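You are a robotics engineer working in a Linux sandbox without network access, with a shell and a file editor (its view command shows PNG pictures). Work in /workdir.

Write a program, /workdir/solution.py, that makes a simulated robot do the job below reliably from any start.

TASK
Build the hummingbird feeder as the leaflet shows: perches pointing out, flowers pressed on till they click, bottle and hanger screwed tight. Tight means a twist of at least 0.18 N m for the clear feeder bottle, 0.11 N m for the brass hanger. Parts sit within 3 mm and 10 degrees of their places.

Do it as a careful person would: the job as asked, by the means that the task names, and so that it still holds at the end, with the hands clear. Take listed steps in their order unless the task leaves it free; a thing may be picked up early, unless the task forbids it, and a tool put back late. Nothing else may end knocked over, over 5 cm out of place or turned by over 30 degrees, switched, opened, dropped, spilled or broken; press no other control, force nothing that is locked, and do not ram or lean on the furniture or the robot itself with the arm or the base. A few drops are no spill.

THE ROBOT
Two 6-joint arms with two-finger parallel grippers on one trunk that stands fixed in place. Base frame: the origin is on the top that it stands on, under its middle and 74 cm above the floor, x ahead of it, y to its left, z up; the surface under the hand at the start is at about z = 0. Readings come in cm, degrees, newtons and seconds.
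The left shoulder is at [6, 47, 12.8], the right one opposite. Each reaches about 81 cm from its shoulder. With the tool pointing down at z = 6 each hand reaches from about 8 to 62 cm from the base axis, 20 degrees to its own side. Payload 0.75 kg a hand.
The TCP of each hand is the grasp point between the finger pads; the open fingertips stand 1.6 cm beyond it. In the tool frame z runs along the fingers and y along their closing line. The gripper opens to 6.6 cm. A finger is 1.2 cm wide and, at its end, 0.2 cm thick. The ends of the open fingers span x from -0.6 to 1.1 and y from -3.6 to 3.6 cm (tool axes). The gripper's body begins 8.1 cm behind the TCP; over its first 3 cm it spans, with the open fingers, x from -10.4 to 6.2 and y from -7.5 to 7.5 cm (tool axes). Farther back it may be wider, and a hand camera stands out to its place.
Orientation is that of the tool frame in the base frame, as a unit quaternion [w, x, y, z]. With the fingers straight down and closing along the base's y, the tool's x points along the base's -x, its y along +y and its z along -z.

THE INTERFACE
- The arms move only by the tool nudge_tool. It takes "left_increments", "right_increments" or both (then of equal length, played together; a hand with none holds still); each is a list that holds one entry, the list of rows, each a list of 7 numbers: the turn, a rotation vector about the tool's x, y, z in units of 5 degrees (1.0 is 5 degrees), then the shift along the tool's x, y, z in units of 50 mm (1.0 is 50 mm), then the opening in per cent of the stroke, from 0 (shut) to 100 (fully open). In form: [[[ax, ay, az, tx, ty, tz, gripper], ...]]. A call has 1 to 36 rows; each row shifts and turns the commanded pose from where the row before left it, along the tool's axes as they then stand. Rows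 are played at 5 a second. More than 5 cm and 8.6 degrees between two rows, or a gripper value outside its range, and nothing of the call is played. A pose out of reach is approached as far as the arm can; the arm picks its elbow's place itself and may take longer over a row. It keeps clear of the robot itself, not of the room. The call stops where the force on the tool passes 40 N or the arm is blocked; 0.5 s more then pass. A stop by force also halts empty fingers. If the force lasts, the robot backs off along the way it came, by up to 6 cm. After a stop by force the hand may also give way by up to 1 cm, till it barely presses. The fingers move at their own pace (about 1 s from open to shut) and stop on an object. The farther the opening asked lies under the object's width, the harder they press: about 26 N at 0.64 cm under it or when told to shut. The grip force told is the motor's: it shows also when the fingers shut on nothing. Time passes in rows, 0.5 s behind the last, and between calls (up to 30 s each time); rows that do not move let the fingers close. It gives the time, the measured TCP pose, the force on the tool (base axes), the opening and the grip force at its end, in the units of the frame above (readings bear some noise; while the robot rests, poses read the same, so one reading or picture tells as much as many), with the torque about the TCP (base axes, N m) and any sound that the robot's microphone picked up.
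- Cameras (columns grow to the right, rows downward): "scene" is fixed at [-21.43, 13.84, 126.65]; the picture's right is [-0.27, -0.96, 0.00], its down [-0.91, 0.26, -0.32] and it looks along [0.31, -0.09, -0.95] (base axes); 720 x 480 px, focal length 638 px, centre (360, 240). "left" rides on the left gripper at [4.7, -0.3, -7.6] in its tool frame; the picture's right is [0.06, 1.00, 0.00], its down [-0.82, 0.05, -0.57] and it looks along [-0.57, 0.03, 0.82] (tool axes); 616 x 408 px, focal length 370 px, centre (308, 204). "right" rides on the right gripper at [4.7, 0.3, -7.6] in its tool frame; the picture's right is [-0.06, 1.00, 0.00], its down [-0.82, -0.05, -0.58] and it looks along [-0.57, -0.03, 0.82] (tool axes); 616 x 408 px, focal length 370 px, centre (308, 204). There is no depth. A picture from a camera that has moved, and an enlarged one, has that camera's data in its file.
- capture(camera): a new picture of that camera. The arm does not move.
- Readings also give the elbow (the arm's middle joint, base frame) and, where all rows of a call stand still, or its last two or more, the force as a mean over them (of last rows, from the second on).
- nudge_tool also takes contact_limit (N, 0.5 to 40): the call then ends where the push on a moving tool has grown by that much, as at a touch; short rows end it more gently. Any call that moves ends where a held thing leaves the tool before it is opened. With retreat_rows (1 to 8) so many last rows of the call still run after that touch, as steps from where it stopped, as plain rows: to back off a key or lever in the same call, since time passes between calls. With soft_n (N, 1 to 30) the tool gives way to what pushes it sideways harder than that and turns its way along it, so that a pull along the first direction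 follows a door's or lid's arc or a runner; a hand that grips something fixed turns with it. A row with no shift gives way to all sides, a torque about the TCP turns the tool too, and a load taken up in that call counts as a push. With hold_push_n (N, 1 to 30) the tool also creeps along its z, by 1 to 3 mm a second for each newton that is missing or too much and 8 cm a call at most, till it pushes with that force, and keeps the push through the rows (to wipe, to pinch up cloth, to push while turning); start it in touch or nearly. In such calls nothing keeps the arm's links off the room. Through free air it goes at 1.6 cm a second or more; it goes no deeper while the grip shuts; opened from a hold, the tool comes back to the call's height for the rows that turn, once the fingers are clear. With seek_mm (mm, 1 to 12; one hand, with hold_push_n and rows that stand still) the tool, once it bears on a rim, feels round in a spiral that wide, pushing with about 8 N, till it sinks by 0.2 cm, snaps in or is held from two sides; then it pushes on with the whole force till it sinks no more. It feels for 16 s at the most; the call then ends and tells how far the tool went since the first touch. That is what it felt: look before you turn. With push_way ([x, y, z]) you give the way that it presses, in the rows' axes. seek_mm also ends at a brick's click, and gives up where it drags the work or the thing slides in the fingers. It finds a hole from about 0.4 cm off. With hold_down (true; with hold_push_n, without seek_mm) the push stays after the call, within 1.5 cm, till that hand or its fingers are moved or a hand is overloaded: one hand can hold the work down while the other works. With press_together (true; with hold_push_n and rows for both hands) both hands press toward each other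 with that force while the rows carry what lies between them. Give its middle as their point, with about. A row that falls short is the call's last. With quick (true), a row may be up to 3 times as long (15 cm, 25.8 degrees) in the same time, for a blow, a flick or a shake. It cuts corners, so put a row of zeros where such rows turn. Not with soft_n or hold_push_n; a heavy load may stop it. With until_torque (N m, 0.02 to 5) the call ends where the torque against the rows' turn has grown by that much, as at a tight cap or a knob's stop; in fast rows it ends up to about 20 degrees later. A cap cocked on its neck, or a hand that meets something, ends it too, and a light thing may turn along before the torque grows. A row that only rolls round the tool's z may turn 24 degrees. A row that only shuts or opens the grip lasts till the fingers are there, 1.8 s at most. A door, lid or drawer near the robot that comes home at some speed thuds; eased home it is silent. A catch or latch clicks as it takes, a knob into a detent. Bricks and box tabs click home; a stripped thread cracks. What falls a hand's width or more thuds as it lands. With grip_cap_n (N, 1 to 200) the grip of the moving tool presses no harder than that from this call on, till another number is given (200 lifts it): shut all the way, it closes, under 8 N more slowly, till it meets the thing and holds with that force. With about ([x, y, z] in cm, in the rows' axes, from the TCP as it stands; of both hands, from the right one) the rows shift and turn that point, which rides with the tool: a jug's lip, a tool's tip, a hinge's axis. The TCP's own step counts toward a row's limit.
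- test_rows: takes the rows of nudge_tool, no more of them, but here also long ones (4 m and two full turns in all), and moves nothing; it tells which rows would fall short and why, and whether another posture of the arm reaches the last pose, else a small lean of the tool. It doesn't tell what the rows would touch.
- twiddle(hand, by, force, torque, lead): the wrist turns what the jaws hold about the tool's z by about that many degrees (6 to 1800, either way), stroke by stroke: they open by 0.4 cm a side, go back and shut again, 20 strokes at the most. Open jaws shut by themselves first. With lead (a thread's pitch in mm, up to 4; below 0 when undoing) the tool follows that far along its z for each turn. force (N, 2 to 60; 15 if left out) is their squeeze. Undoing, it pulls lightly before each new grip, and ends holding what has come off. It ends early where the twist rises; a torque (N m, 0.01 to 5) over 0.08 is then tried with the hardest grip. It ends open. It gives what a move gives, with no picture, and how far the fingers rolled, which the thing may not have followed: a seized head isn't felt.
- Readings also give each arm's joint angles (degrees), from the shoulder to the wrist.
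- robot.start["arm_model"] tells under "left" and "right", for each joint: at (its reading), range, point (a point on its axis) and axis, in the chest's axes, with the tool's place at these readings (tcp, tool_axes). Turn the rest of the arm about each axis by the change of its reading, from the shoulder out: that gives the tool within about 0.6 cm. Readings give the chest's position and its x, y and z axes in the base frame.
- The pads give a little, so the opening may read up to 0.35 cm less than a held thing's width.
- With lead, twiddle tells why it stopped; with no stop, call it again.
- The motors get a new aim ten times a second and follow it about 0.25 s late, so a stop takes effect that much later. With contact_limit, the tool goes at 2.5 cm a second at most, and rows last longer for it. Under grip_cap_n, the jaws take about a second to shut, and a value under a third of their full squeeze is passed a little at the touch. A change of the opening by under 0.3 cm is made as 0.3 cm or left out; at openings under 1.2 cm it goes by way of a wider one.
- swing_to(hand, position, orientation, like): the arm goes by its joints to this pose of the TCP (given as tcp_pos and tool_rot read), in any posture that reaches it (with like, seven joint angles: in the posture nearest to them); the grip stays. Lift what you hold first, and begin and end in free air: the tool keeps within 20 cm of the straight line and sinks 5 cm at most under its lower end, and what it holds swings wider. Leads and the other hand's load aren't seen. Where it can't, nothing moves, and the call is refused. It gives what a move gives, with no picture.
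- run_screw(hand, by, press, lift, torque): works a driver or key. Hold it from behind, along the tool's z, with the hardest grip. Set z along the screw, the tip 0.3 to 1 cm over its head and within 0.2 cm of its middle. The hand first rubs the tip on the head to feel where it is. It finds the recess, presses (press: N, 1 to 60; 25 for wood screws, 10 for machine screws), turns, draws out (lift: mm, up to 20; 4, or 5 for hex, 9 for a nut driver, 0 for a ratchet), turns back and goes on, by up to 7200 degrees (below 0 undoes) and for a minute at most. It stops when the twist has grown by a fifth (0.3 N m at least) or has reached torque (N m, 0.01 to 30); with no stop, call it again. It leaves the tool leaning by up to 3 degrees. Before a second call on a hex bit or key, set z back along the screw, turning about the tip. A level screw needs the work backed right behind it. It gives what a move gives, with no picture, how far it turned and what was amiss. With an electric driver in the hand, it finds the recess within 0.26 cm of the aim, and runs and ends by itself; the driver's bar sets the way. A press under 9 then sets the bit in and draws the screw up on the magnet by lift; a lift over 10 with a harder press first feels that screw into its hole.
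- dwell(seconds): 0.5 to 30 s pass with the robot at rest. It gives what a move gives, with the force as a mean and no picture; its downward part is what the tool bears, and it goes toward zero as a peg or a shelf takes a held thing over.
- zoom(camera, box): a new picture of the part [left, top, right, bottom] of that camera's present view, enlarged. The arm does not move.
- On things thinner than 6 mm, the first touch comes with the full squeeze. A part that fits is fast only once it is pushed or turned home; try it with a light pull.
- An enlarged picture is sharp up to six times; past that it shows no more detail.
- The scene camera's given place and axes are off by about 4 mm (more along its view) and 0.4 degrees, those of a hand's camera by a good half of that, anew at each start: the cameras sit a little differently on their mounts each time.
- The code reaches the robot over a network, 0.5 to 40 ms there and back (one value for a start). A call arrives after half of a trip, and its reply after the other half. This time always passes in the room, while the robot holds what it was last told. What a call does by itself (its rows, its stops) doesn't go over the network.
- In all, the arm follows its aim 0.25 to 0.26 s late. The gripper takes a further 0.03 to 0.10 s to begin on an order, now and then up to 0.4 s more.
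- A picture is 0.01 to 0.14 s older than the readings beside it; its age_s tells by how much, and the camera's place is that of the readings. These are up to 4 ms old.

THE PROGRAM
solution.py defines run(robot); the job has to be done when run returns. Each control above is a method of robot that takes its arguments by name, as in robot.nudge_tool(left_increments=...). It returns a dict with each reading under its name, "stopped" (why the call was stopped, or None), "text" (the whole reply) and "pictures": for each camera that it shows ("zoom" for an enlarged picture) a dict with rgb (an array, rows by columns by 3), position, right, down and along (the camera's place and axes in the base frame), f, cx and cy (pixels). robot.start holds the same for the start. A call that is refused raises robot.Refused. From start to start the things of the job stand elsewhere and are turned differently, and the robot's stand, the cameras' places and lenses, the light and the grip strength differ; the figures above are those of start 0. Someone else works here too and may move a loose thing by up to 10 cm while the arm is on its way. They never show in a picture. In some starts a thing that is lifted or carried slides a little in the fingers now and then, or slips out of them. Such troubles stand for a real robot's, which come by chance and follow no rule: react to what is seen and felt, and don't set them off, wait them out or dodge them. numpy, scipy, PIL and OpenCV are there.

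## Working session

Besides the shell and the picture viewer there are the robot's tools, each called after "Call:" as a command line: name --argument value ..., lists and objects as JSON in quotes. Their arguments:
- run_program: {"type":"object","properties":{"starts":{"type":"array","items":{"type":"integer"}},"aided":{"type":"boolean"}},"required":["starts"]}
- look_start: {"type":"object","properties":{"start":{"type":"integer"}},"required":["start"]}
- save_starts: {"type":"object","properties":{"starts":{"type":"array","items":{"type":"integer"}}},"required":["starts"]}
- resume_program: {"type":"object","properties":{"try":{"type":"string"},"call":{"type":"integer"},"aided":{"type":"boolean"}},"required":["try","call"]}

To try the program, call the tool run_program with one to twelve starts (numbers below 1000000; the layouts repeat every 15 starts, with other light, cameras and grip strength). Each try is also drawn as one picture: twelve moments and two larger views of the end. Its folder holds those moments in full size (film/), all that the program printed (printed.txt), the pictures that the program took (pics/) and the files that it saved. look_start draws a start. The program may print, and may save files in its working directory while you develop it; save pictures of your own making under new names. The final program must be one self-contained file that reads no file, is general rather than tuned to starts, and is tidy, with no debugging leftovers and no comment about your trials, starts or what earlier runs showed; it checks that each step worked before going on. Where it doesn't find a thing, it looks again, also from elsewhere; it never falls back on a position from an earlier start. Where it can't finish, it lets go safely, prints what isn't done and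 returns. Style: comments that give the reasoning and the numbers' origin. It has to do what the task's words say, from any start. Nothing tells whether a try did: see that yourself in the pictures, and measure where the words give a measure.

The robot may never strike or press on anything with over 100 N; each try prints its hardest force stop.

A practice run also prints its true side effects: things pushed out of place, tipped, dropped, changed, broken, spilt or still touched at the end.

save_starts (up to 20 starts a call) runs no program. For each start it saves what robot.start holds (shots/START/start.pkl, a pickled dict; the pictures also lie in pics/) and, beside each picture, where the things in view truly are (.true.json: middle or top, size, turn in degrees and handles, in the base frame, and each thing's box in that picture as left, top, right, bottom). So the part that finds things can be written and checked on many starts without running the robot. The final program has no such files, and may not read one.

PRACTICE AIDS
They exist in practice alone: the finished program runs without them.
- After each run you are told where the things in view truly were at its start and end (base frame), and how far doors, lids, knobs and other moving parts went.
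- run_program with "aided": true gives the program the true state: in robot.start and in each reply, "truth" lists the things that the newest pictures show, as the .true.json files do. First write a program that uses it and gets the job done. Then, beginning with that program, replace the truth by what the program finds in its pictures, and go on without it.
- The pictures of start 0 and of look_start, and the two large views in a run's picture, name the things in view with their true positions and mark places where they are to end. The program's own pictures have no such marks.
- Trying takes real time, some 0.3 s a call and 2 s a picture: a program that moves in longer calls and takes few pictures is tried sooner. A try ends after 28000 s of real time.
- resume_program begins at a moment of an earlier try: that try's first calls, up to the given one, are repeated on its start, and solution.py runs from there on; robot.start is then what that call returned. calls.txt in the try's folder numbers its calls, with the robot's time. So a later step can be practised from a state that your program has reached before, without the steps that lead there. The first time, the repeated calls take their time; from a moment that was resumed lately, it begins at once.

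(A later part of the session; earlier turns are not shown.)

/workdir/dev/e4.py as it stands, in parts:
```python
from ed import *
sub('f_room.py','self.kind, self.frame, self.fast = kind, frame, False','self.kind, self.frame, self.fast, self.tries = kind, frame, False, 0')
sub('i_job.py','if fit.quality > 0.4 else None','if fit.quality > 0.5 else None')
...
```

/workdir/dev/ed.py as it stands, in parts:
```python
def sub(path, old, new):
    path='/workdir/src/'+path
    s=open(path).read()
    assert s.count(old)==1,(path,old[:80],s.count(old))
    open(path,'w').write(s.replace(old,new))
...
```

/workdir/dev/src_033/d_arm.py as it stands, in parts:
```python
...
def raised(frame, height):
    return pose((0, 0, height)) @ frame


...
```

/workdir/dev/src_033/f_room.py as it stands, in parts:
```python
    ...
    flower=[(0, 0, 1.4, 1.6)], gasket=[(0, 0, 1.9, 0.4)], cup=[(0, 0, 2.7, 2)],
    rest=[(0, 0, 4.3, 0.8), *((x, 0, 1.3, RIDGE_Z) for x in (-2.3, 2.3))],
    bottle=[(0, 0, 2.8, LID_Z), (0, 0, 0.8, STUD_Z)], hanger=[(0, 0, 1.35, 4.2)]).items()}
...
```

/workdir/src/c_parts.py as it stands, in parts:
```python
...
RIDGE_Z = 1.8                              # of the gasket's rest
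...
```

```bash
cd /workdir; cat src/h_hands.py
```

```text
# ----------------------------------------------------------------------------
# Getting about, getting to know the table, and taking and leaving things.
# ----------------------------------------------------------------------------

Grip = namedtuple("Grip", "on_part on_pad opening width release pitches")

# Where the pads close, on the part and as (x, z) in the tool; the opening before the
# grip, in it and after it; and the hand's pitches (degrees), the best first.
# What is screwed in lies on the tool's axis, so that the last joint alone turns it.
# The rubber ring is taken by its wall, so that it stays round.
GRIPS = dict(base=Grip((0, 0, 3.2), (0.3, 1.0), 4.0, 2.11, 3.6, (0,)),
             perch=Grip((0, 0, 1.2), (0.3, 1.14), 3.6, 1.52, 2.8, (10, 20, 0, -10, 30, -20)),
             flower=Grip((0.27, 0, 1.45), (0.1, 0.75), 4.4, 2.45, 3.8, (0, 10, -10, 20, 30)),
             gasket=Grip((0, 1.53, 0.2), (0.33, 1.28), 1.6, 0.65, 1.3, (0, 10, -10)),
             bottle=Grip((0, 0, 10), (0, 0.42), STROKE, 5.45, STROKE, (0,)),
             cup=Grip((0, 0, 1.5), (0.2, 0.82), STROKE, 5.15, STROKE, (0, 10, -10, 20)),
             hanger=Grip((0, 0, 0.9), (0, 1.17), 4.0, 2.25, 4.0, (0,)))
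FEEDER_R = 11.1  # to the ends of the perches' bars


def grip_pose(kind, pitch, yaw=0.0):
    """The tool's pose in a part's axes."""
    point, (pad_x, pad_z) = GRIPS[kind][:2]
    return upright(0, 0, 0, yaw) @ hand_pose(point, 0, pitch * DEG) @ pose((-pad_x, 0, -pad_z))


def turns_of(kind, frame):
    """The poses in which a part looks the same; twelve for a round one."""
    period = LOOKS[kind].period or 30 * DEG
    return [frame @ upright(0, 0, 0, k * period) for k in range(round(2 * np.pi / period))]


class Worker:
    def __init__(self, robot):
        self.arms, self.room, self.busy = [Arm(robot, side) for side in ("left", "right")], Room(), None
        self.tried, self.mishaps = None, []  # the last (arm, pose) gone to, and those where trouble followed

    def nearest(self, point):
        return min(self.arms, key=lambda arm: norm(point - arm.shoulder))

    def move(self, arm, *stops, **options):
        if not arm.go(*stops, **options):
            raise Trouble(f"the {arm.side} arm was stopped: {arm.reply['stopped'] or 'out of reach'}")

    def travel(self, arm, goal):
        """Takes a hand to a pose by a free way. One arm works at a time; the other is parked."""
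        if self.busy not in (None, arm):
            self.park(self.busy)
        self.busy, self.tried, stops = arm, (arm, goal), self.room.route(arm, goal)
        if stops is None:
            raise Trouble(f"there is no free way for the {arm.side} arm")
        self.move(arm, *stops)

    def park(self, arm):
        self.travel(arm, hand_pose((30, 47 * arm.sign, 30), 0))
        self.busy = None

    def effort(self, arm, tool, points, posts, limit=56):
        """How awkward a pose is (inf: not to be had): stretched, cramped, or with the wrist wound up."""
        reach = norm((tool[:3, 3] - arm.length * tool[:3, 2] - arm.shoulder)[:2])
        way = (tool, raised(tool, 2), backed(tool, 3), backed(tool, 5))
        if reach > limit or any(self.room.clearance(arm, one, points, posts) < 0 for one in way):
            return np.inf
        body = self.room.clearance(arm, tool, points[:len(BODY)], posts)
        failed = sum(one is arm and norm((other - tool)[:2, 3]) < 3 and norm(offset(other, tool)[3:]) < 8 * DEG
                     for one, other in self.mishaps)
        return (0.3 * max(0, reach - 44) + max(0, 2 - body) + (arm.inverse(tool)[5] / np.pi) ** 2
                + (0, 1.5, 5, np.inf)[min(failed, 3)])

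    def view_of(self, point, distance, arm=None, yaws=np.arange(12) * 30 * DEG, pitch=15, roll=0):
        """A picture from this far, with the point in its upper half, which the fingers leave free."""
        options, posts = [], self.room.posts()
        for one in [arm] if arm else [one for one in self.arms if one.load] or self.arms:
            one.opening = one.opening if one.load else STROKE
            points = hand_points(max(one.opening, one.width), one.load)
            sight = np.array([-0.3, 0.42, 0.86] if one.load else [-0.33, 0, 0.94])  # past the load, if any
            for yaw, farther in product(yaws, (0, 5, 10)):
                tool = hand_pose((0, 0, 0), yaw, pitch * DEG) @ pose(axes=rot((roll * DEG, 0, 0)))
                tool[:3, 3] = point - apply(tool, one.mount[:3, 3] + (distance + farther) * sight)
                if self.room.clearance(one, tool, points, posts) > 1:
                    turn = abs(one.inverse(tool)[5] - one.joints[5])
                    options.append((self.effort(one, tool, points, posts) + turn + farther / 2 + 2 * (one is not self.busy),
                                    one, tool))
        for effort, one, tool in sorted(options, key=lambda option: option[0])[:3]:
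            if effort < np.inf and self.room.route(one, tool):
                self.travel(one, tool)
                return one.look()
        return None

    def overview(self, aside=0):
        """Pictures of the whole table, with the fingertips above the leaflet's top at 26.5 cm."""
        self.busy = None
        for arm in self.arms:
            arm.opening = STROKE
            self.move(arm, raised(arm.hand, max(0, 29 - arm.hand[2, 3])), hand_pose((30, 47 * arm.sign, 30), 0))
        views = []
        for arm in self.arms:
            for x, y, yaw, pitch in ((30, 32, -100, 10), (24, 18, -160, 10), (12, 16, -60, 15),
                                     (26, 14, -15, 5), (32, 20, 50, 10), (16, 8, 95, 15)):
                self.move(arm, hand_pose((x + aside, y * arm.sign, 29.5), (yaw - 3 * aside) * arm.sign * DEG, pitch * DEG),
                          pace=4.2)
                views.append(arm.look())
            self.move(arm, hand_pose((30, 47 * arm.sign, 30), 0), pace=4.2)
            balance([view for view in views if view.arm is arm])
        return views

    def get_bearings(self, aside=0):
        """Calibrates both arms on the base, first from high up, then from near; finds all things."""
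        room, views, sightings = self.room, self.overview(aside), []

        def note(view, spread):
            fits = [locate(view, "base", frame, spread, turns=3, reaches=(16, 12, 8, 5, 3, 2.5, 2.5))
                    for frame in candidates([view], "base")[:2] if shown(view, "base", frame) > 0.6]
            for fit in sorted(fits, key=lambda fit: -fit.quality)[:1]:
                if fit.quality > 0.5:
                    room.base = room.base or Thing("base", flat(fit.place))
                    same = min(turns_of("base", fit.place), key=lambda frame: norm(offset(frame, room.base.frame)[3:]))
                    sightings.append((view.arm, view.joints, locate(view, "base", same, spread, reaches=(3, 2.5))))

        room.base = None
        for view in views:
            note(view, (2, 2, 2, 5, 5, 8))  # the hands truly lie up to 6 degrees off their readings
        if len(sightings) < 2:
            raise Trouble("the feeder's base is not to be seen")
        room.base.frame = calibrate(sightings, room.base.frame)[0]
        room.leaflet = find_leaflet(views)
        self.take_stock(views)
        for arm in self.arms:
            bearing = np.arctan2(*(room.base.frame[:3, 3] - arm.shoulder)[1::-1])
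            for turn, pitch, roll in ((130, 5, -8), (65, 20, 8), (0, -5, 0), (-65, 20, -8), (-130, 5, 8)):
                view = self.view_of(room.base.frame[:3, 3], 21, arm, [bearing + arm.sign * turn * DEG], pitch, roll)
                if view:
                    views.append(view)
                    note(view, (1, 1, 1, 2, 2, 8))
        room.base.frame, misfits = calibrate(sightings, room.base.frame)
        # Six numbers that each miss by one deviation make a misfit of 2.4.
        if any(sum(misfit < 4 for misfit, seen in zip(misfits, sightings) if seen[0] is arm) < 4 for arm in self.arms):
            raise Trouble("the pictures of the base do not agree")
        room.leaflet = find_leaflet(views)
        self.take_stock(views)

    def take_stock(self, views, kinds=PARTS):
        """Puts what the views show in the place of the loose parts that they ought to show."""
        room = self.room
        for kind in kinds:
            built = [room.base.frame @ thing.frame for thing in room.built if thing.kind == kind]
            seen = [frame for frame in find(views, kind) if norm(frame[:2, 3] - room.base.frame[:2, 3]) > 6.5
                    and all(norm(frame[:2, 3] - other[:2, 3]) > 2 for other in built)]
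            unseen = [thing.frame for thing in room.loose if thing.kind == kind
                      and all(shown(view, kind, thing.frame) < 0.9 for view in views)
                      and all(norm(thing.frame[:2, 3] - frame[:2, 3]) > 2 for frame in seen)]
            room.loose = [thing for thing in room.loose if thing.kind != kind]
            room.loose += [Thing(kind, frame) for frame in (seen + unseen)[:LOOKS[kind].count - len(built)]]
            for frame in seen:
                fit = confirm(views, "rest", flat(frame), [(kind, frame)]) if frame[2, 3] else None
                room.rest = Thing("rest", flat(fit.place)) if fit else room.rest

    def count(self, kind):
        return sum(thing.kind == kind for thing in self.room.loose + self.room.built)

    def search(self, kind, near):
        """Looks for a missing part round where it was last, from two sides, then all over the table."""
        views = []
        for yaws in (np.arange(6) * 30 * DEG, np.arange(6, 12) * 30 * DEG):
            views += filter(None, [self.view_of(near * (1, 1, 0), 34, yaws=yaws, pitch=20)])
            if views:
                self.take_stock(views, [kind])
            if self.count(kind) == LOOKS[kind].count:
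                return
        if self.busy:
            self.park(self.busy)
        self.take_stock(self.overview(aside=len(self.mishaps) % 3 * 3))

    def see_base(self, view):
        """Finds the base anew in a picture, near where it was. False if it isn't there.

        The bottle hides much of it; from then on, all that is fixed to it counts too.
        Screwing may spin it, but by then it looks the same every fifth of a turn.
        """
        room, frame = self.room, flat(self.room.base.frame)
        screwed = any(thing.kind == "bottle" for thing in room.built)
        fixed = [thing for thing in room.built if screwed and thing.fast and thing.kind in ("perch", "flower", "bottle")]
        shape = MODEL["base"] + [solid.moved(thing.frame) for thing in fixed for solid in MODEL[thing.kind]]
        for wide in (False, True, False):
            spread, reaches = (0.8, (24, 16, 10, 6, 3)) if wide else (0.2, (8, 5, 3, 2.5))
            fit = locate(view, "base", frame, (spread, spread, 0.08, 0.2, 0.2, 5 if screwed else 7 * spread),
                         [(thing.kind, frame @ thing.frame) for thing in room.built if thing not in fixed],
                         6 if screwed else 1, reaches, shape)
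            if wide:
                frame = flat(fit.place)
            elif fit.quality > 0.55:
                room.base.frame = fit.place
                return True
        return False

    def refind_base(self):
        room = self.room
        for yaws in (np.arange(12) * 30 * DEG, np.arange(6) * 30 * DEG, np.arange(6, 12) * 30 * DEG):
            view, last = self.view_of(room.base.frame[:3, 3], 32, yaws=yaws), room.base.frame
            for frame in [last, *candidates([view], "base")[:2]] if view else ():
                room.base.frame = min(turns_of("base", frame), key=lambda other: norm(offset(other, last)[3:]))
                if self.see_base(view):
                    return
            room.base.frame = last
        raise Trouble("the base is not to be found")

    def take(self, arm, thing, grip):
        """Picks up a loose part with the tool at this pose in the part's axes."""
        kind, room = thing.kind, self.room
        arm.opening = GRIPS[kind].opening
        self.travel(arm, backed(thing.frame @ grip, 5))
        view = arm.look()
        fit = locate(view, kind, thing.frame, (0.6, 0.6, 0.08, 0.2, 0.2, 6 if LOOKS[kind].period else 0.01),
                     reaches=(24, 16, 10, 6, 3, 2.5))
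        if fit.quality < 0.55:
            room.loose.remove(thing)
            self.take_stock([view], [kind])
            self.move(arm, backed(arm.hand, 3))
            if self.count(kind) < LOOKS[kind].count:
                self.search(kind, thing.frame[:3, 3])
            raise Trouble(f"the {kind} is no longer where it was")
        thing.frame = flat(fit.place, fit.place[2, 3])
        goal = thing.frame @ grip
        goal = raised(goal, max(0, 0.06 - apply(goal, (0, 0, 1.62))[2]))  # the fingertips stay off the table
        self.move(arm, backed(raised(goal, 1.2), 1))
        if not arm.approach(goal, 0.15, 2):
            raise Trouble(f"the hand met something on its way to the {kind}")
        room.loose.remove(thing)
        self.close(arm, kind, thing.frame, grip)
        self.move(arm, backed(arm.goal, 3), pace=1.5)

    def close(self, arm, kind, frame, grip):
        """Shuts the fingers on a part at this pose. The jaws centre it and square it."""
        arm.taken = inv(grip)
        arm.taken[[0, 2], 3] = (inv(arm.hand) @ frame)[[0, 2], 3]
        arm.load = Thing(kind, arm.taken)
        arm.grip(0)
        if not self.holds(arm, anyhow=True):
            raise Trouble(f"the fingers missed the {kind}")

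    def holds(self, arm, anyhow=False):
        """Whether the fingers stand as wide as their load is; the pads give by up to 0.35 cm."""
        if arm.load is None or arm.width < 0.25:
            return False
        return anyhow or abs(arm.width - GRIPS[arm.load.kind].width) < 0.35

    def see_load(self, arm, view):
        """Finds how the held part sits in the fingers, and whether it has slid there."""
        kind, eye = arm.load.kind, view.camera @ inv(arm.mount)
        turn, view.load = 1.5 if LOOKS[kind].period else 0.01, []
        fit = locate(view, kind, eye @ arm.taken, (0.1, 0.04, 0.07, 0.7, 1.2, turn), reaches=(10, 6, 3, 2.5))
        slid = locate(view, kind, eye @ arm.taken, (0.4, 0.1, 0.3, 2, 6, turn), reaches=(24, 16, 10, 6, 3, 2.5))
        # A shift along the line of sight hardly shows, so it takes better proof than others.
        if slid.quality > fit.quality + 0.05 + 0.35 * abs(norm(slid.frame[:3, 3]) - norm(fit.frame[:3, 3])):
            fit, arm.taken = slid, inv(eye) @ slid.place
        if fit.quality < 0.3 or not self.holds(arm):
            raise Trouble(f"the {kind} is not seen in the fingers")
        arm.load.frame, view.load = inv(eye) @ fit.place, [(MODEL[kind], fit.frame)]
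        return fit.place

    def let_go(self, arm):
        """Opens the fingers without a load on them, and lifts them clear. Returns the part's pose."""
        load, frame = arm.load, arm.hand @ arm.load.frame
        arm.relax()
        arm.grip(GRIPS[load.kind].release)
        arm.load = None
        self.move(arm, backed(arm.hand, 5), pace=2)
        return frame

    def put_down(self, arm, frame):
        kind, goal = arm.load.kind, frame @ inv(arm.load.frame)
        self.travel(arm, backed(goal, 3))
        self.move(arm, raised(goal, 0.3), pace=1)
        arm.lean(2, goal)
        self.room.loose.append(Thing(kind, flat(self.let_go(arm))))
        self.take_stock([arm.look()], [kind])

    def free_spot(self, kind, near, uses, without=None, lane=()):
        """The handiest place near a point, for these (arm, grip), with 2.5 cm of bare table round the part."""
        points, posts = hand_points(GRIPS[kind].opening), self.room.posts(without)
        feeder = [(*point[:2], FEEDER_R, 3) for point in (self.room.base.frame[:3, 3], *lane)]
        spots = block(np.arange(4, 37, 2), np.arange(-36, 37, 2), [0.5])
        spots = spots[self.room.gaps(spots, np.vstack([self.room.posts(), feeder])) > radius_of(kind) + 2.5]
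        least, best = np.inf, None
        for spot, yaw in product(spots[np.argsort(norm(spots - near))], np.arange(8) * 45 * DEG):
            frame, cost = upright(*spot[:2], 0, yaw), 0.25 * norm((spot - near)[:2])
            for arm, grip in uses:
                cost += self.effort(arm, frame @ grip, points, posts) if cost < least else 0
            if cost < least:
                least, best = cost, frame
        if best is None:
            raise Trouble(f"there is no room to put the {kind} down")
        return best

    def lay_aside(self, arm):
        """Puts the held part down where it can be taken again."""
        self.put_down(arm, self.free_spot(arm.load.kind, arm.hand[:3, 3], [(arm, inv(arm.load.frame))]))

    def shift(self, thing, user, lane=()):
        """Moves a loose part to a free spot where the arm that needs it can take it well."""
        kind, posts = thing.kind, self.room.posts(thing)
        points = hand_points(GRIPS[kind].opening)
        # Near the mast or a turret the hand has to lean far out, even if the jaws then meet the part askew.
        square = dict(perch=90, flower=36).get(kind, 15)
        takes = [(self.effort(arm, thing.frame @ grip, points, posts) + abs(pitch) / 10 + abs(wrap(yaw, square)) / 8, arm, grip)
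                 for arm in self.arms for pitch in (0, 15, -15, 30, -30, 38, 45, -45) for yaw in range(0, 360, 18 if kind == "flower" else 15)
                 for grip in [grip_pose(kind, pitch, yaw * DEG)]]
        effort, arm, grip = min(takes, key=lambda take: take[0])
        if effort == np.inf:
            raise Trouble(f"the {kind} is out of reach")
        uses = [(arm, grip), (user, grip_pose(kind, GRIPS[kind].pitches[0]))]
        spot = self.free_spot(kind, thing.frame[:3, 3], uses, thing, lane)
        self.take(arm, thing, grip)
        self.put_down(arm, spot)

    def shift_base(self, goal):
        """Lifts the base by its neck, just off the table, and sets it down at this pose."""
        room, points = self.room, hand_points(GRIPS["base"].opening)
        start = flat(room.base.frame)
        change = np.r_[goal[:2, 3] - start[:2, 3], 0, wrap(yaw_of(goal) - yaw_of(start))]
        way = [upright(*(np.r_[start[:3, 3], yaw_of(start)] + share * change)) for share in np.linspace(0, 1, 9)]
        options, posts = [], room.posts(room.base)
        posts = posts[norm(posts[:, :2] - start[:2, 3]) > FEEDER_R - 0.5]  # what is built in rides along
        for arm, yaw in product(self.arms, np.arange(24) * 15 * DEG):
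            tools = [frame @ grip_pose("base", 0, yaw) for frame in way]
            if np.abs(np.diff([arm.inverse(tool)[5] for tool in tools])).max() < np.pi:
                options.append((max(self.effort(arm, tool, points, posts, 58) for tool in tools) + (arm is not self.busy),
                                arm, grip_pose("base", 0, yaw)))
        effort, arm, grip = min(options, key=lambda option: option[0])
        if effort == np.inf:
            raise Trouble("the base can't be taken by its neck")
        arm.opening = GRIPS["base"].opening
        self.travel(arm, raised(start @ grip, 5))
        if not self.see_base(arm.look()):
            raise Trouble("the base is no longer where it was")
        start = flat(room.base.frame)
        self.move(arm, raised(start @ grip, 2.2))
        arm.approach(start @ grip, 0.15, 2)
        try:
            self.close(arm, "base", start, grip)
            self.move(arm, *(raised(frame @ grip, 0.6) for frame in (start, *way[1:])), pace=2)
            self.move(arm, raised(goal @ grip, 0.05), pace=0.5)
        finally:
            room.base.frame = flat(self.let_go(arm))
        if not self.see_base(arm.look()):
            self.refind_base()

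    def make_room(self, arm):
        """Brings the base within easy reach of an arm, with room all round for the perches."""
        room, here = self.room, flat(self.room.base.frame)
        fixed = np.vstack([FIXED, *([(*room.rest.frame[:2, 3], 4.3, 2)] if room.rest else [])])
        loose = [thing for thing in room.loose if thing.kind != "gasket"]

        def lane(spot):
            return np.linspace(here[:3, 3], spot, 6) + EZ / 2

        def spare(spot, posts):
            """The room to spare at the end; on the way there may be as little as there is now."""
            gaps = room.gaps(lane(spot), posts) - FEEDER_R
            return min(gaps[-1], gaps.min() if gaps.min() < gaps[0] - 0.1 else np.inf)

        def in_way(spot):
            return [thing for thing, posts in zip(loose, own) if spare(spot, posts) < 0.4 * (thing.kind == "bottle")]

        def cost(spot):
            """In the same coin as effort(). Past 50 cm from the shoulder the arm is too weak for screwing."""
            reach, way = norm((spot - arm.shoulder)[:2]), norm(spot - here[:3, 3])
            return (0.5 * max(0, reach - 46) + 3 * max(0, reach - 50.5) + max(0, 1.5 - spare(spot, fixed))
                    + sum(6 if thing.kind == "bottle" else 3 for thing in in_way(spot)) + 0.1 * way + (way > 0))

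        own = [posts_of(thing.kind, thing.frame) for thing in loose]
        spots = here[:3, 3] + block(np.arange(-6, 7), np.arange(-14, 15), [0])
        spot = min((spot for spot in spots if spare(spot, fixed) > 0.4), default=here[:3, 3], key=cost)
        for thing in in_way(spot):
            self.shift(thing, self.nearest(thing.frame[:3, 3]), lane(spot))
        if norm(spot - here[:3, 3]) > 0:
            self.shift_base(upright(*spot, yaw_of(here)))
```

```bash
cd /workdir; cat src/i_job.py
```

```text
# ----------------------------------------------------------------------------
# The job, in the leaflet's order.
# ----------------------------------------------------------------------------

BOTTLE_Z = DECK_Z + 0.4  # on the gasket

# Each part's seats on the base, and the height of the tip that it goes over.
# The leaflet draws each flower with a petal 18 degrees off its peg's line.
SEATS = dict(perch=([upright(*PEG_R * heading(k * FIFTH)[:2], TAB_Z, k * FIFTH) for k in range(5)], PEG_Z),
             flower=([upright(*NIPPLE_R * heading(k * FIFTH)[:2], DECK_Z, 18 * DEG) for k in range(5)], NIPPLE_Z),
             gasket=([upright(0, 0, DECK_Z)], NECK_Z), bottle=([upright(0, 0, BOTTLE_Z)], NECK_Z),
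             cup=([upright(0, 0, BOTTLE_Z + LID_Z + 0.1)], BOTTLE_Z + STUD_Z),
             hanger=([upright(0, 0, BOTTLE_Z + LID_Z + 2.1)], BOTTLE_Z + STUD_Z))

# By how much the twist has to rise (N m: the task's figure and three times the reading's
# scatter), the push (N) that keeps the feeder from turning on the table meanwhile, and
# the turns after which the thread is surely run down.
SCREWS = dict(bottle=(0.25, 20, 3), hanger=(0.17, 15, 4))


class Builder(Worker):
    def __init__(self, robot):
        super().__init__(robot)
        self.running, self.snug = [], 0  # of the present screw: twists while it ran; strokes since it sat down

    def free_seats(self, kind):
        return [seat for seat in SEATS[kind][0] if all(
            thing.kind != kind or norm(thing.frame[:2, 3] - seat[:2, 3]) > 1 for thing in self.room.built)]

    def seat_efforts(self, arm, kind, grip, base):
        """For each free seat, the effort and the pose of its handiest turn."""
        points, posts, out = hand_points(GRIPS[kind].release), self.room.posts(base=base), []
        for seat in self.free_seats(kind):
            # With the camera over the base's middle, a picture shows the part and its seat together.
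            outward = seat[:3, 3] * (1, 1, 0) / max(norm(seat[:2, 3]), 1)
            above = raised(base, 2 * (kind == "gasket"))  # that one is let go over the neck
            out.append(min(((self.effort(arm, above @ turned @ grip, points, posts, 52.5)
                             + 1.5 * (norm(outward) - turned[:3, 0] @ outward), turned)
                            for turned in turns_of(kind, seat)), key=lambda option: option[0]))
        return out

    def choose(self, kind):
        """The easiest arm, part, grip and seat; or None, after making the base or a part handier."""
        room, points, takes, plans = self.room, hand_points(GRIPS[kind].opening), [], []
        things = [thing for thing in room.loose if thing.kind == kind]
        for arm, (rank, pitch) in product(self.arms, enumerate(GRIPS[kind].pitches)):
            grip = grip_pose(kind, pitch)
            effort, thing, frame = min(((self.effort(arm, frame @ grip, points, room.posts(thing)), thing, frame)
                                        for thing in things for frame in turns_of(kind, thing.frame)),
                                       key=lambda option: option[0])
            if effort < np.inf:
                takes.append((effort + 0.6 * rank, arm, grip))
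                plans += [(takes[-1][0] + more + 2 * (arm is not self.busy), arm, thing, frame, grip, seat)
                          for more, seat in self.seat_efforts(arm, kind, grip, room.base.frame) if more < np.inf]
        if plans:
            _, arm, thing, thing.frame, grip, seat = min(plans, key=lambda plan: plan[0])
            return arm, thing, grip, seat
        if takes and len(SEATS[kind][0]) > 1:
            _, arm, grip = min(takes, key=lambda take: take[0])
            here = flat(room.base.frame)
            gains = {turn: sum(1 / (3 + effort) for effort, _ in
                               self.seat_efforts(arm, kind, grip, here @ upright(0, 0, 0, turn * DEG))) * (1 - abs(turn) / 900)
                     for turn in range(-150, 151, 15)}
            if max(gains.values()) > 0:
                return self.shift_base(here @ upright(0, 0, 0, max(gains, key=gains.get) * DEG))
        return self.shift(things[0], self.nearest(room.base.frame[:3, 3]))

    def see_both(self, arm, seat):
        """One picture of the held part and the base. Returns how far (cm) the part is beside its seat."""
        view = arm.look()
        place = self.see_load(arm, view)
        if not self.see_base(view):
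            raise Trouble("the base is no longer where it was")
        return norm(offset(self.room.base.frame @ seat, place)[:2])

    def enter(self, arm, seat, grip):
        """Lines the held part up by sight and starts it over its peg. Returns the hand's pose at the seat."""
        def goal(place):
            return flat(self.room.base.frame, self.room.base.frame[2, 3]) @ place @ inv(arm.load.frame)

        kind = arm.load.kind
        entry = SEATS[kind][1] - seat[2, 3]
        self.travel(arm, raised(goal(seat), entry + 2.5))
        self.see_both(arm, seat)
        slide = offset(inv(grip), arm.load.frame)
        if norm(slide[:2]) > (0.25 if kind in SCREWS else 0.6) or norm(slide[3:5]) > (3 if kind in SCREWS else 12) * DEG:
            raise Trouble(f"the {kind} has slid in the fingers")
        # The picture tells least along the camera's line of sight, so later tries aim beside it.
        for aside in ((0, 0), (0, 0), (0.1, 0), (-0.1, 0), (0, 0.1), (0, -0.1)):
            aimed = seat @ pose((*aside, 0))
            # The parts go on with 0.13 cm of error and no more; the arm repeats to about 0.06 cm.
            for allowed in (0.07, 0.09, 0.11, 0.13):
                if not arm.approach(raised(goal(aimed), entry + 0.25), 0.06):
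                    raise Trouble(f"the {kind} met something above its seat")
                if self.see_both(arm, aimed) < allowed:
                    break
            if kind == "gasket":  # a finger is in its hole; let go, it drops on
                return None
            home = arm.goal.copy()
            home[2, 3] = goal(aimed)[2, 3]
            # Half a centimetre on, a part that has missed bears about 10 N and lags behind.
            # One that lags less stands on the tip's slope, and slides on with a little more.
            for push in (0, 4):
                if not arm.lean(push, raised(home, entry - 0.55)) or arm.hand[2, 3] - arm.goal[2, 3] > 0.48:
                    break
                if arm.hand[2, 3] - arm.goal[2, 3] < 0.2:
                    return home
            arm.relax()
            self.move(arm, raised(arm.hand, 1.2), pace=1)
            self.see_both(arm, seat)
        raise Trouble(f"the {kind} will not go on")

    def press(self, arm):
        """Presses a flower till it clicks: at about 12 N; past 20 N it slides in the fingers."""
        for push in (10, 15, 20):
            if not arm.clicked:
                arm.lean(push)
        if not arm.clicked:
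            raise Trouble("the flower did not click")

    def stroke(self, arm, thing):
        """Turns a screw in by steps, as far as the wrist goes. True once it is tight.

        The push lends the feeder the friction on the table that bears the twist. Under a
        light one it spins before the thread comes to harm, so those steps can be long.
        The twist is read off the last joint's spring, to 0.02 N m. It holds that joint's
        friction too, so only the rise above its value in the running thread counts.
        """
        wanted, push, turns = SCREWS[thing.kind]
        self.snug = self.snug or int(len(self.running) > 18 * turns)
        angle, limit, push = (4 * DEG, wanted, min(push + 3 * (self.snug - 1), 26)) if self.snug else (20 * DEG, 0.07, 6)
        arm.lean(push)
        rises = [0.0]
        while len(rises) <= 20 and arm.joints[5] - angle > arm.range[0, 5] + 3 * DEG:
            if not arm.roll(angle) or not self.holds(arm):
                raise Trouble(f"the {thing.kind} can't be turned")
            thing.frame = upright(0, 0, thing.frame[2, 3], yaw_of(inv(self.room.base.frame) @ arm.hand @ arm.load.frame))
            twist, known = STIFFNESS[5] * wrap(arm.joints - arm.inverse(arm.aim))[5], self.running
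            rises.append(twist - (min(np.median(known[-15:]), np.median(known[:8]) + 0.06) if len(known) > 4 else 0.16))
            if min(rises[-2:]) > limit or rises[-1] > limit + 0.05:
                self.snug += 1
                return self.snug > 1
            self.running += [] if self.snug else [twist]
        # A twist that stays up means that the feeder spun; one that is gone, a false alarm.
        self.snug = self.snug + 1 if self.snug and np.median(rises[-5:]) > 0.06 else 0
        return False

    def fetch(self, kind):
        """Brings a part and starts it over its peg. Returns the arm, or None if it only made ready."""
        room = self.room
        if not any(thing.kind == kind for thing in room.loose):
            self.search(kind, room.base.frame[:3, 3])
        if not any(thing.kind == kind for thing in room.loose):
            for thing in (Thing(kind, seat) for seat in self.free_seats(kind)):
                view = self.view_of((room.base.frame @ thing.frame)[:3, 3], 20)
                if view and (kind == "gasket" or self.see_seated(view, thing) is not None):  # a gasket may be cocked
                    return room.built.append(thing)
            raise Trouble(f"no {kind} is to be found")
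        plan = self.choose(kind)
        if plan is None:
            return None
        arm, thing, grip, seat = plan
        self.take(arm, thing, grip)
        self.see_load(arm, arm.look())
        arm.clicked, self.running, self.snug = False, [], 0
        home = self.enter(arm, seat, grip)
        room.built.append(Thing(kind, seat))
        if kind in ("perch", "flower", "cup"):
            arm.lean(4, home, pace=0.5)
        return arm

    def see_seated(self, view, thing):
        """Fits a built-in part. Returns its pose on the base, or None if it is not on its seat."""
        room, kind = self.room, thing.kind
        if not self.see_base(view):
            raise Trouble("the base is no longer where it was")
        others = [("base", room.base.frame), *((other.kind, room.base.frame @ other.frame) for other in room.built
                                               if other is not thing and other.kind != "gasket")]
        fit = locate(view, kind, room.base.frame @ thing.frame, (0.1, 0.1, 0.3, 1, 1, 10 if LOOKS[kind].period else 0.01),
                     others, LOOKS[kind].fits)
        return inv(room.base.frame) @ fit.place if fit.quality > 0.5 else None

    def take_again(self, thing):
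        """Grips a part anew that is on its seat but not yet home. Returns the arm."""
        room, kind = self.room, thing.kind
        points, posts = hand_points(GRIPS[kind].release), room.posts(thing)
        ways = []
        for arm, seat, (rank, pitch) in product(self.arms, turns_of(kind, thing.frame), enumerate(GRIPS[kind].pitches)):
            grip = grip_pose(kind, pitch)
            tool = room.base.frame @ seat @ grip
            # A screw is taken with the wrist wound back, but short of its stop, for a long stroke.
            wound = wrap(arm.inverse(tool)[5] + 20 * DEG) * (kind in SCREWS)
            ways.append((self.effort(arm, tool, points, posts) + rank - wound + 3 * (arm is not self.busy), arm, seat, grip))
        _, arm, seat, grip = min(ways, key=lambda way: way[0])
        thing.frame, arm.opening = seat, GRIPS[kind].release
        self.travel(arm, backed(room.base.frame @ seat @ grip, 5))
        seen = self.see_seated(arm.look(), thing)
        if seen is None:
            room.built.remove(thing)
            raise Trouble(f"the {kind} is not on its seat")
        frame = room.base.frame @ upright(*seat[:2, 3], seen[2, 3], yaw_of(seen))
        self.move(arm, raised(frame @ grip, 2.2))
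        arm.approach(frame @ grip, 0.1, 3)
        self.close(arm, kind, frame, grip)
        if kind not in SCREWS:
            arm.lean(4, room.base.frame @ seat @ grip, pace=0.5)
        return arm

    def tamp(self, thing):
        """Pushes a cocked gasket down, fingertips astride the neck, across the way that they stood last."""
        room, arm, thing.tries = self.room, self.busy, thing.tries + 1
        if thing.tries > 7:
            room.built.remove(thing)
            raise Trouble("the gasket will not lie flat")
        arm.opening = 2.45  # the neck is 2.2 wide, the ring's hole 2.4
        points, posts, across = hand_points(arm.opening), room.posts(thing), yaw_of(arm.hand) + 80 * DEG
        tips = [hand_pose((0, 0, DECK_Z + 0.45), yaw) @ pose((-0.33, 0, -1.62)) for yaw in np.arange(24) * 15 * DEG]
        tip = min(tips, key=lambda tip: self.effort(arm, room.base.frame @ tip, points, posts)
                  + 3 * abs(wrap(yaw_of(room.base.frame @ tip) - across, np.pi)))
        self.travel(arm, raised(room.base.frame @ tip, 6))
        if not self.see_base(arm.look()):
            raise Trouble("the base is no longer where it was")
        self.move(arm, raised(room.base.frame @ tip, 3.5))
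        if not arm.approach(raised(room.base.frame @ tip, 2.3), 0.08, 3):
            raise Trouble("the hand met something above the gasket")
        arm.lean(3, room.base.frame @ tip)
        arm.relax()
        self.move(arm, raised(arm.hand, 6), pace=2)
        return arm

    def add(self, kind):
        """Builds in one part, or goes on with one, and checks by sight that it is down on its seat."""
        room = self.room
        if room.built and not room.built[-1].fast:
            arm = (self.tamp if kind == "gasket" else self.take_again)(room.built[-1])
        else:
            arm = self.fetch(kind)
        if arm is None:
            return
        thing = room.built[-1]
        if kind == "flower":
            self.press(arm)
        done = kind not in SCREWS or self.stroke(arm, thing)
        if arm.load:
            self.let_go(arm)
        seen = self.see_seated(arm.look(), thing)
        if seen is None and kind != "gasket":
            raise Trouble(f"the {kind} is not seen on its seat")
        if kind in SCREWS:
            thing.frame = upright(0, 0, thing.frame[2, 3], yaw_of(seen))
        # The task allows 0.3 cm; a picture tells the height to about 0.1 cm.
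        thing.fast = done and seen is not None and (kind in SCREWS or seen[2, 3] - thing.frame[2, 3] < 0.2)

    def recover(self):
        """Gets the hand clear and empty after a trouble, and looks how things now stand."""
        arm, room = self.busy, self.room
        if arm is None:
            return
        load, near, seated = arm.load, arm.hand[:3, 3], bool(room.built) and not room.built[-1].fast
        arm.relax()
        if self.holds(arm, anyhow=True) and not seated:
            arm.go(raised(arm.hand, 3), pace=1.5)
            with suppress(Trouble):
                self.see_load(arm, arm.look())
            with suppress(Trouble):
                self.refind_base()
            if self.holds(arm, anyhow=True):
                self.lay_aside(arm)
        arm.grip(GRIPS[load.kind].release if load else arm.opening)
        arm.load = None
        arm.go(backed(arm.hand, 5), pace=2)
        if load and self.count(load.kind) < LOOKS[load.kind].count:
            self.search(load.kind, near)
        self.refind_base()

    def missing(self, kind):
        return len(SEATS[kind][0]) - sum(thing.kind == kind and thing.fast for thing in self.room.built)

    def prepare(self, kinds):
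        """Makes room for the arm on whose side these parts lie."""
        places = [thing.frame[:3, 3] for thing in self.room.loose if thing.kind in kinds]
        self.make_room(self.nearest(np.mean(places or [self.room.base.frame[:3, 3]], axis=0)))

    def attempt(self, action, *arguments):
        """Runs a step. After a trouble it clears up and returns False."""
        for again in range(4):
            try:
                self.tried = None
                action(*arguments)
                return not again
            except Trouble as trouble:
                print(f"Trouble: {trouble}.")
                self.mishaps += [self.tried] if self.tried else []
                action, arguments = self.recover, ()
        raise Trouble("the hand can't get clear")

    def build(self):
        try:
            self.get_bearings()
        except Trouble as trouble:
            print(f"Trouble: {trouble}.")
            self.get_bearings(aside=5)
        for kind in SEATS:
            if kind in ("perch", "gasket"):
                any(self.attempt(self.prepare, PARTS[:2] if kind == "perch" else PARTS[2:]) for _ in range(3))
            troubles = 0
            for _ in range(30):
                if self.missing(kind) and troubles < 8:
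                    troubles += not self.attempt(self.add, kind)
            if self.missing(kind):
                raise Trouble(f"the {kind} could not be built in")

    def withdraw(self):
        """Sets down what the hand still holds, straight below it, and parks the arm."""
        arm = self.busy
        if arm is None:
            return
        if self.holds(arm, anyhow=True):
            arm.go(raised(arm.hand, -(arm.hand @ arm.load.frame)[2, 3]), pace=0.4, contact_limit=20)
        if arm.load:
            self.let_go(arm)
        self.park(arm)


def run(robot):
    builder = Builder(robot)
    for stage in (builder.build, builder.withdraw):
        try:
            stage()
        except Exception as trouble:  # whatever it was, the hand must not stay in the work
            print(f"Stopped: {trouble!r}")
    left = [f"{builder.missing(kind)} x {kind}" for kind in SEATS if builder.missing(kind)]
    print(f"Not built in: {', '.join(left)}." if left else "The feeder is built.")
```

```bash
cd /workdir; cat dev/xg.py; cat dev/mk.sh; cat dev/ed.py; ls dev; cat dev/trace.py 2>/dev/null | head -80
```

```text
def build(s):
    s.get_bearings();s.prepare(PARTS[2:]);R=s.room;out=[]
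    def z(A):
        T={t['name']:t for t in A.robot.capture(camera=A.side)['truth']}
        if 'black gasket' not in T: return None
        g,b=T['black gasket'],T['feeder base'];a=b['yaw']*DEG;d=np.array(g['centre'][:2])-b['centre'][:2]-.55*np.array([-np.sin(a),np.cos(a)])
        return (*d,g['centre'][2],g['tilt'])
    lg=s.let_go;o=[]
    def let_go(A):
        if A.load.kind=='gasket' and (A.hand@A.load.frame)[2,3]>3: o.append('[%.1f %.1f %.1f/%d]'%(z(A) or (9,9,9,9)))
        return lg(A)
    s.let_go=let_go
    for k in range(7):
        o.clear()
        try:
            for _ in range(4):
                s.add('gasket')
                if R.built: o.append('%.1f/%d%s'%(*(z(s.busy) or (9,9,9,9))[2:],'+' if R.built[-1].fast else ''))
                if R.built and R.built[-1].fast: break
            out.append(' '.join(o));A=s.busy
            if not R.built[-1].fast: break
            R.built.pop();F=upright(*R.base.frame[:2,3],2.2,yaw_of(A.hand@DOWN4));A.opening=4.4
            g=hand_pose((0,0,0.08),0)@pose((-.33,0,-1.62))
            s.move(A,raised(F@g,2.5));A.approach(F@g,.1,2);A.grip(3.2);s.move(A,raised(A.goal,1.1),pace=.5);A.opening=2.6
            for _ in range(3):
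                if A.go(raised(F@g,3),pace=.3): break
            A.load=Thing('gasket',inv(g));spot=s.free_spot('gasket',F[:3,3],[(A,g),(A,grip_pose('gasket',0))]);s.travel(A,raised(spot@g,.5));A.grip(4.4);A.load=None;s.move(A,raised(A.hand,5))
            R.loose.append(Thing('gasket',spot));s.take_stock([A.look()],['gasket'])
        except Trouble as e: out.append(' '.join(o)+str(e)[-30:]);R.built=[];s.recover()
    _print(out)
DOWN4=pose(axes=DOWN)
Builder.build=build
#!/bin/sh
# dev build (with tracing): dev/mk.sh [extra.py]; final build: dev/mk.sh final
cd /workdir
if [ "$1" = final ]; then cat src/[a-z]_*.py > solution.py; else cat src/[a-z]_*.py "$@" dev/trace.py > solution.py; fi
python3 -c "import solution"
def sub(path, old, new):
    path='/workdir/src/'+path
    s=open(path).read()
    assert s.count(old)==1,(path,old[:80],s.count(old))
    open(path,'w').write(s.replace(old,new))
def between(path,a,b,new):
    path='/workdir/src/'+path
    s=open(path).read()
    i=s.index(a);j=s.index(b,i) if b else len(s)
    open(path,'w').write(s[:i]+new+s[j:])
crop.py
e1.py
e2.py
e3.py
e4.py
e5.py
ed.py
fits.py
g1.py
g2.py
g3.py
g4.py
g5.py
g6.py
g7.py
g8.py
g9.py
geofit.py
k1.pkl
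k1.py
k2.py
k3.py
k4.py
late.py
m1.png
m2.png
map.py
mk.sh
mont.py
o1.py
o2.py
olib.py
plot.py
replay.py
s1.st
s2.st
s3.st
s4.st
s5.st
s6.st
s60.st
s61.st
s7.st
s8.st
s80.st
s81.st
s82.st
s83.st
s84.st
seatstat.py
slidstat.py
src_033
t1.py
t2.pkl
t2.py
t3.py
t4.py
t5.py
t6.py
t7.py
tr.py
tr.sh
trace.py
vlib.py
x1.py
x2.py
x3.py
x4.py
xg.py
xlib.py
xt.py
y1.py
y10.py
y2.py
y3.py
y4.py
y5.py
y6.py
y7.py
y8.py
y9.py
ylib.py
z1.py
zoomfit.py

# ---- dev tracing (not part of the final program)
import pickle,time,traceback
np.set_printoptions(precision=2, suppress=True, linewidth=200)
LOG=[];TXT=[]
def say(*a): TXT.append('%d %s'%(LOG[-1]['n'],' '.join(str(x) for x in a)))
class Spy:
    def __init__(s,r): s.r=r;s.start=r.start;s.Refused=r.Refused;s.n=0;LOG.append(dict(n=0,call='start',kw={},r=r.start))
    def __getattr__(s,name):
        def f(**kw):
            s.n+=1;out=getattr(s.r,name)(**kw)
            LOG.append(dict(n=s.n,call=name,kw=kw,r=out))
            if name!='capture' and (out['stopped'] or 'heard' in out['text'] or 'out of reach' in out['text'] or 'short' in out['text']): say('   !!',out['stopped'],ext(out)[:300])
            return out
        return f
def ext(r): return ' | '.join(l for l in r['text'].split('\n') if not l.startswith(('left_','right_','chest','time','left joints','right joints')))
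def o6(a,b): return offset(a,b)*[10,10,10,57.3,57.3,57.3]
DEPTH=[0]
_locate=locate
def locate(view,kind,frame,spread,others=(),*a,**k):
    f=_locate(view,kind,frame,spread,others,*a,**k)
    sh=k.get('shape',a[2] if len(a)>2 else None)
    if kind=='base' and sh and len(sh)>len(MODEL['base']): kind='feeder%d'%(len(sh)>len(MODEL['base'])+60)
    if not DEPTH[0]:
        say('      fit',kind,'q%.2f'%f.quality,o6(frame,f.place).round(1))
        LOG[view.n].setdefault('fits',[]).append((kind,f.frame,[(n,inv(view.camera)@p) for n,p in others],inv(view.camera)@frame,spread,f.quality))
    return f
_find=find
def find(views,kind):
    DEPTH[0]+=1
    try: out=_find(views,kind)
    finally: DEPTH[0]-=1
    say('   find',kind,' '.join('(%.1f %.1f%s)'%(*f[:2,3],' up' if f[2,3] else '') for f in out));return out
_cal=calibrate
def calibrate(S,b):
    out=_cal(S,b);say('calib',out[1].round(1),out[0][:2,3],[(a.slip/DEG).round(1) for a in {s[0].side:s[0] for s in S}.values()]);return out
def wrapm(cls,name,pre=None,post=None):
    f=getattr(cls,name)
    def g(self,*a,**k):
        if pre: pre(self,*a,**k)
        out=f(self,*a,**k)
        if post: post(self,out,*a,**k)
        return out
    setattr(cls,name,g)
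def st(A):
    r=A.reply;k=A.side+'_';return 'p%s e%s F%s w%.2f'%(A.hand[:3,3].round(1),((A.hand[:3,3]-A.goal[:3,3])*10).round(1),np.array(r.get(k+'mean force',r[k+'ft_force'])),A.width)
def _look(A,v):
    v.n=len(LOG)-1;LOG[-1].update(state=dict(slip=A.slip.copy(),mount=A.mount.copy(),gain=A.gain.copy(),width=A.width))
wrapm(Arm,'look',post=_look)
wrapm(Arm,'approach',pre=lambda A,*a,**k:setattr(A,'n0',len(LOG)),post=lambda A,o,*a,**k:say('    approach x%d'%(len(LOG)-A.n0),st(A)))
wrapm(Arm,'lean',post=lambda A,o,p,*a,**k:say('    lean',p,st(A)))
wrapm(Arm,'grip',post=lambda A,o,p,*a,**k:say('    grip',p,'w',A.width,A.reply[A.side+'_grasp_force']))
wrapm(Arm,'roll',post=lambda A,o,p,*a,**k:say('    roll %.0f tw %.3f M %.2f'%(p/DEG,STIFFNESS[5]*wrap(A.joints-A.inverse(A.aim))[5],A.reply[A.side+'_moment'][2]),st(A)))
wrapm(Worker,'travel',post=lambda s,o,A,g:say('   travel',A.side,st(A),'yaw %.0f'%(A.split(g)[5]/DEG)))
wrapm(Worker,'take',pre=lambda s,A,t,g:say(' TAKE',t.kind,A.side,t.frame[:2,3],'pitch %.0f'%(np.arcsin(g[2,0])/DEG)))
wrapm(Worker,'shift',pre=lambda s,t,*a:say('SHIFT',t.kind))
wrapm(Worker,'shift_base',pre=lambda s,g:say('SHIFT BASE',o6(flat(s.room.base.frame),g),g[:2,3]))
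wrapm(Worker,'search',pre=lambda s,*a:say('SEARCH',*a))
wrapm(Worker,'see_load',post=lambda s,o,A,v:say('     load vs taken',o6(A.taken,A.load.frame).round(1)))
wrapm(Builder,'see_both',post=lambda s,o,*a:say('     miss %.2f'%o))
def snap(s):
    R=s.room;t=lambda x:x and (x.kind,x.frame.copy())
    LOG[-1]['room']=dict(base=t(R.base),rest=t(R.rest),leaflet=R.leaflet,loose=[t(x) for x in R.loose],built=[t(x) for x in R.built],arms=[dict(slip=A.slip.copy(),mount=A.mount.copy(),joints=A.joints.copy(),gain=A.gain.copy()) for A in s.arms],busy=s.busy and s.busy.side)
wrapm(Builder,'add',pre=lambda s,k:(say('ADD',k,'cpu %.0f'%time.process_time()),snap(s)))
wrapm(Builder,'recover',pre=lambda s,*a:say('RECOVER'))
_print=print
def print(*a):
    if str(a[0]).startswith('Stopped'): say(traceback.format_exc())
    say('PRINT',*a);_print(LOG[-1]['n'],*a)
_run=run
def run(robot):
    try: _run(Spy(robot))
    except Exception: say(traceback.format_exc());_print(traceback.format_exc()[-500:])
    finally:
        say('END cpu %.0f'%time.process_time());open('trace.txt','w').write('\n'.join(TXT)+'\n')
        for e in LOG[1:]:
            for p in e['r'].get('pictures',{}).values(): p['rgb']=cv2.imencode('.png',p['rgb'])[1]
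        pickle.dump(LOG,open('log.pkl','wb'))
```

```bash
cd /workdir/dev; python3 - <<'E'
from ed import *
sub('i_job.py','above = raised(base, 2 * (kind == "gasket"))','above = raised(base, 2.3 * (kind == "gasket"))')
sub('f_room.py','rest=[(0, 0, 4.3, 0.8), *((x, 0, 1.3, RIDGE_Z) for x in (-2.3, 2.3))],','rest=[(0, 0, 4.3, 0.8), *((x, 0, 0.8, RIDGE_Z) for x in (-2.3, -1.3, 1.3, 2.3))],')
E
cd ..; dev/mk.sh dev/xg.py
```

```text
(no output)
```

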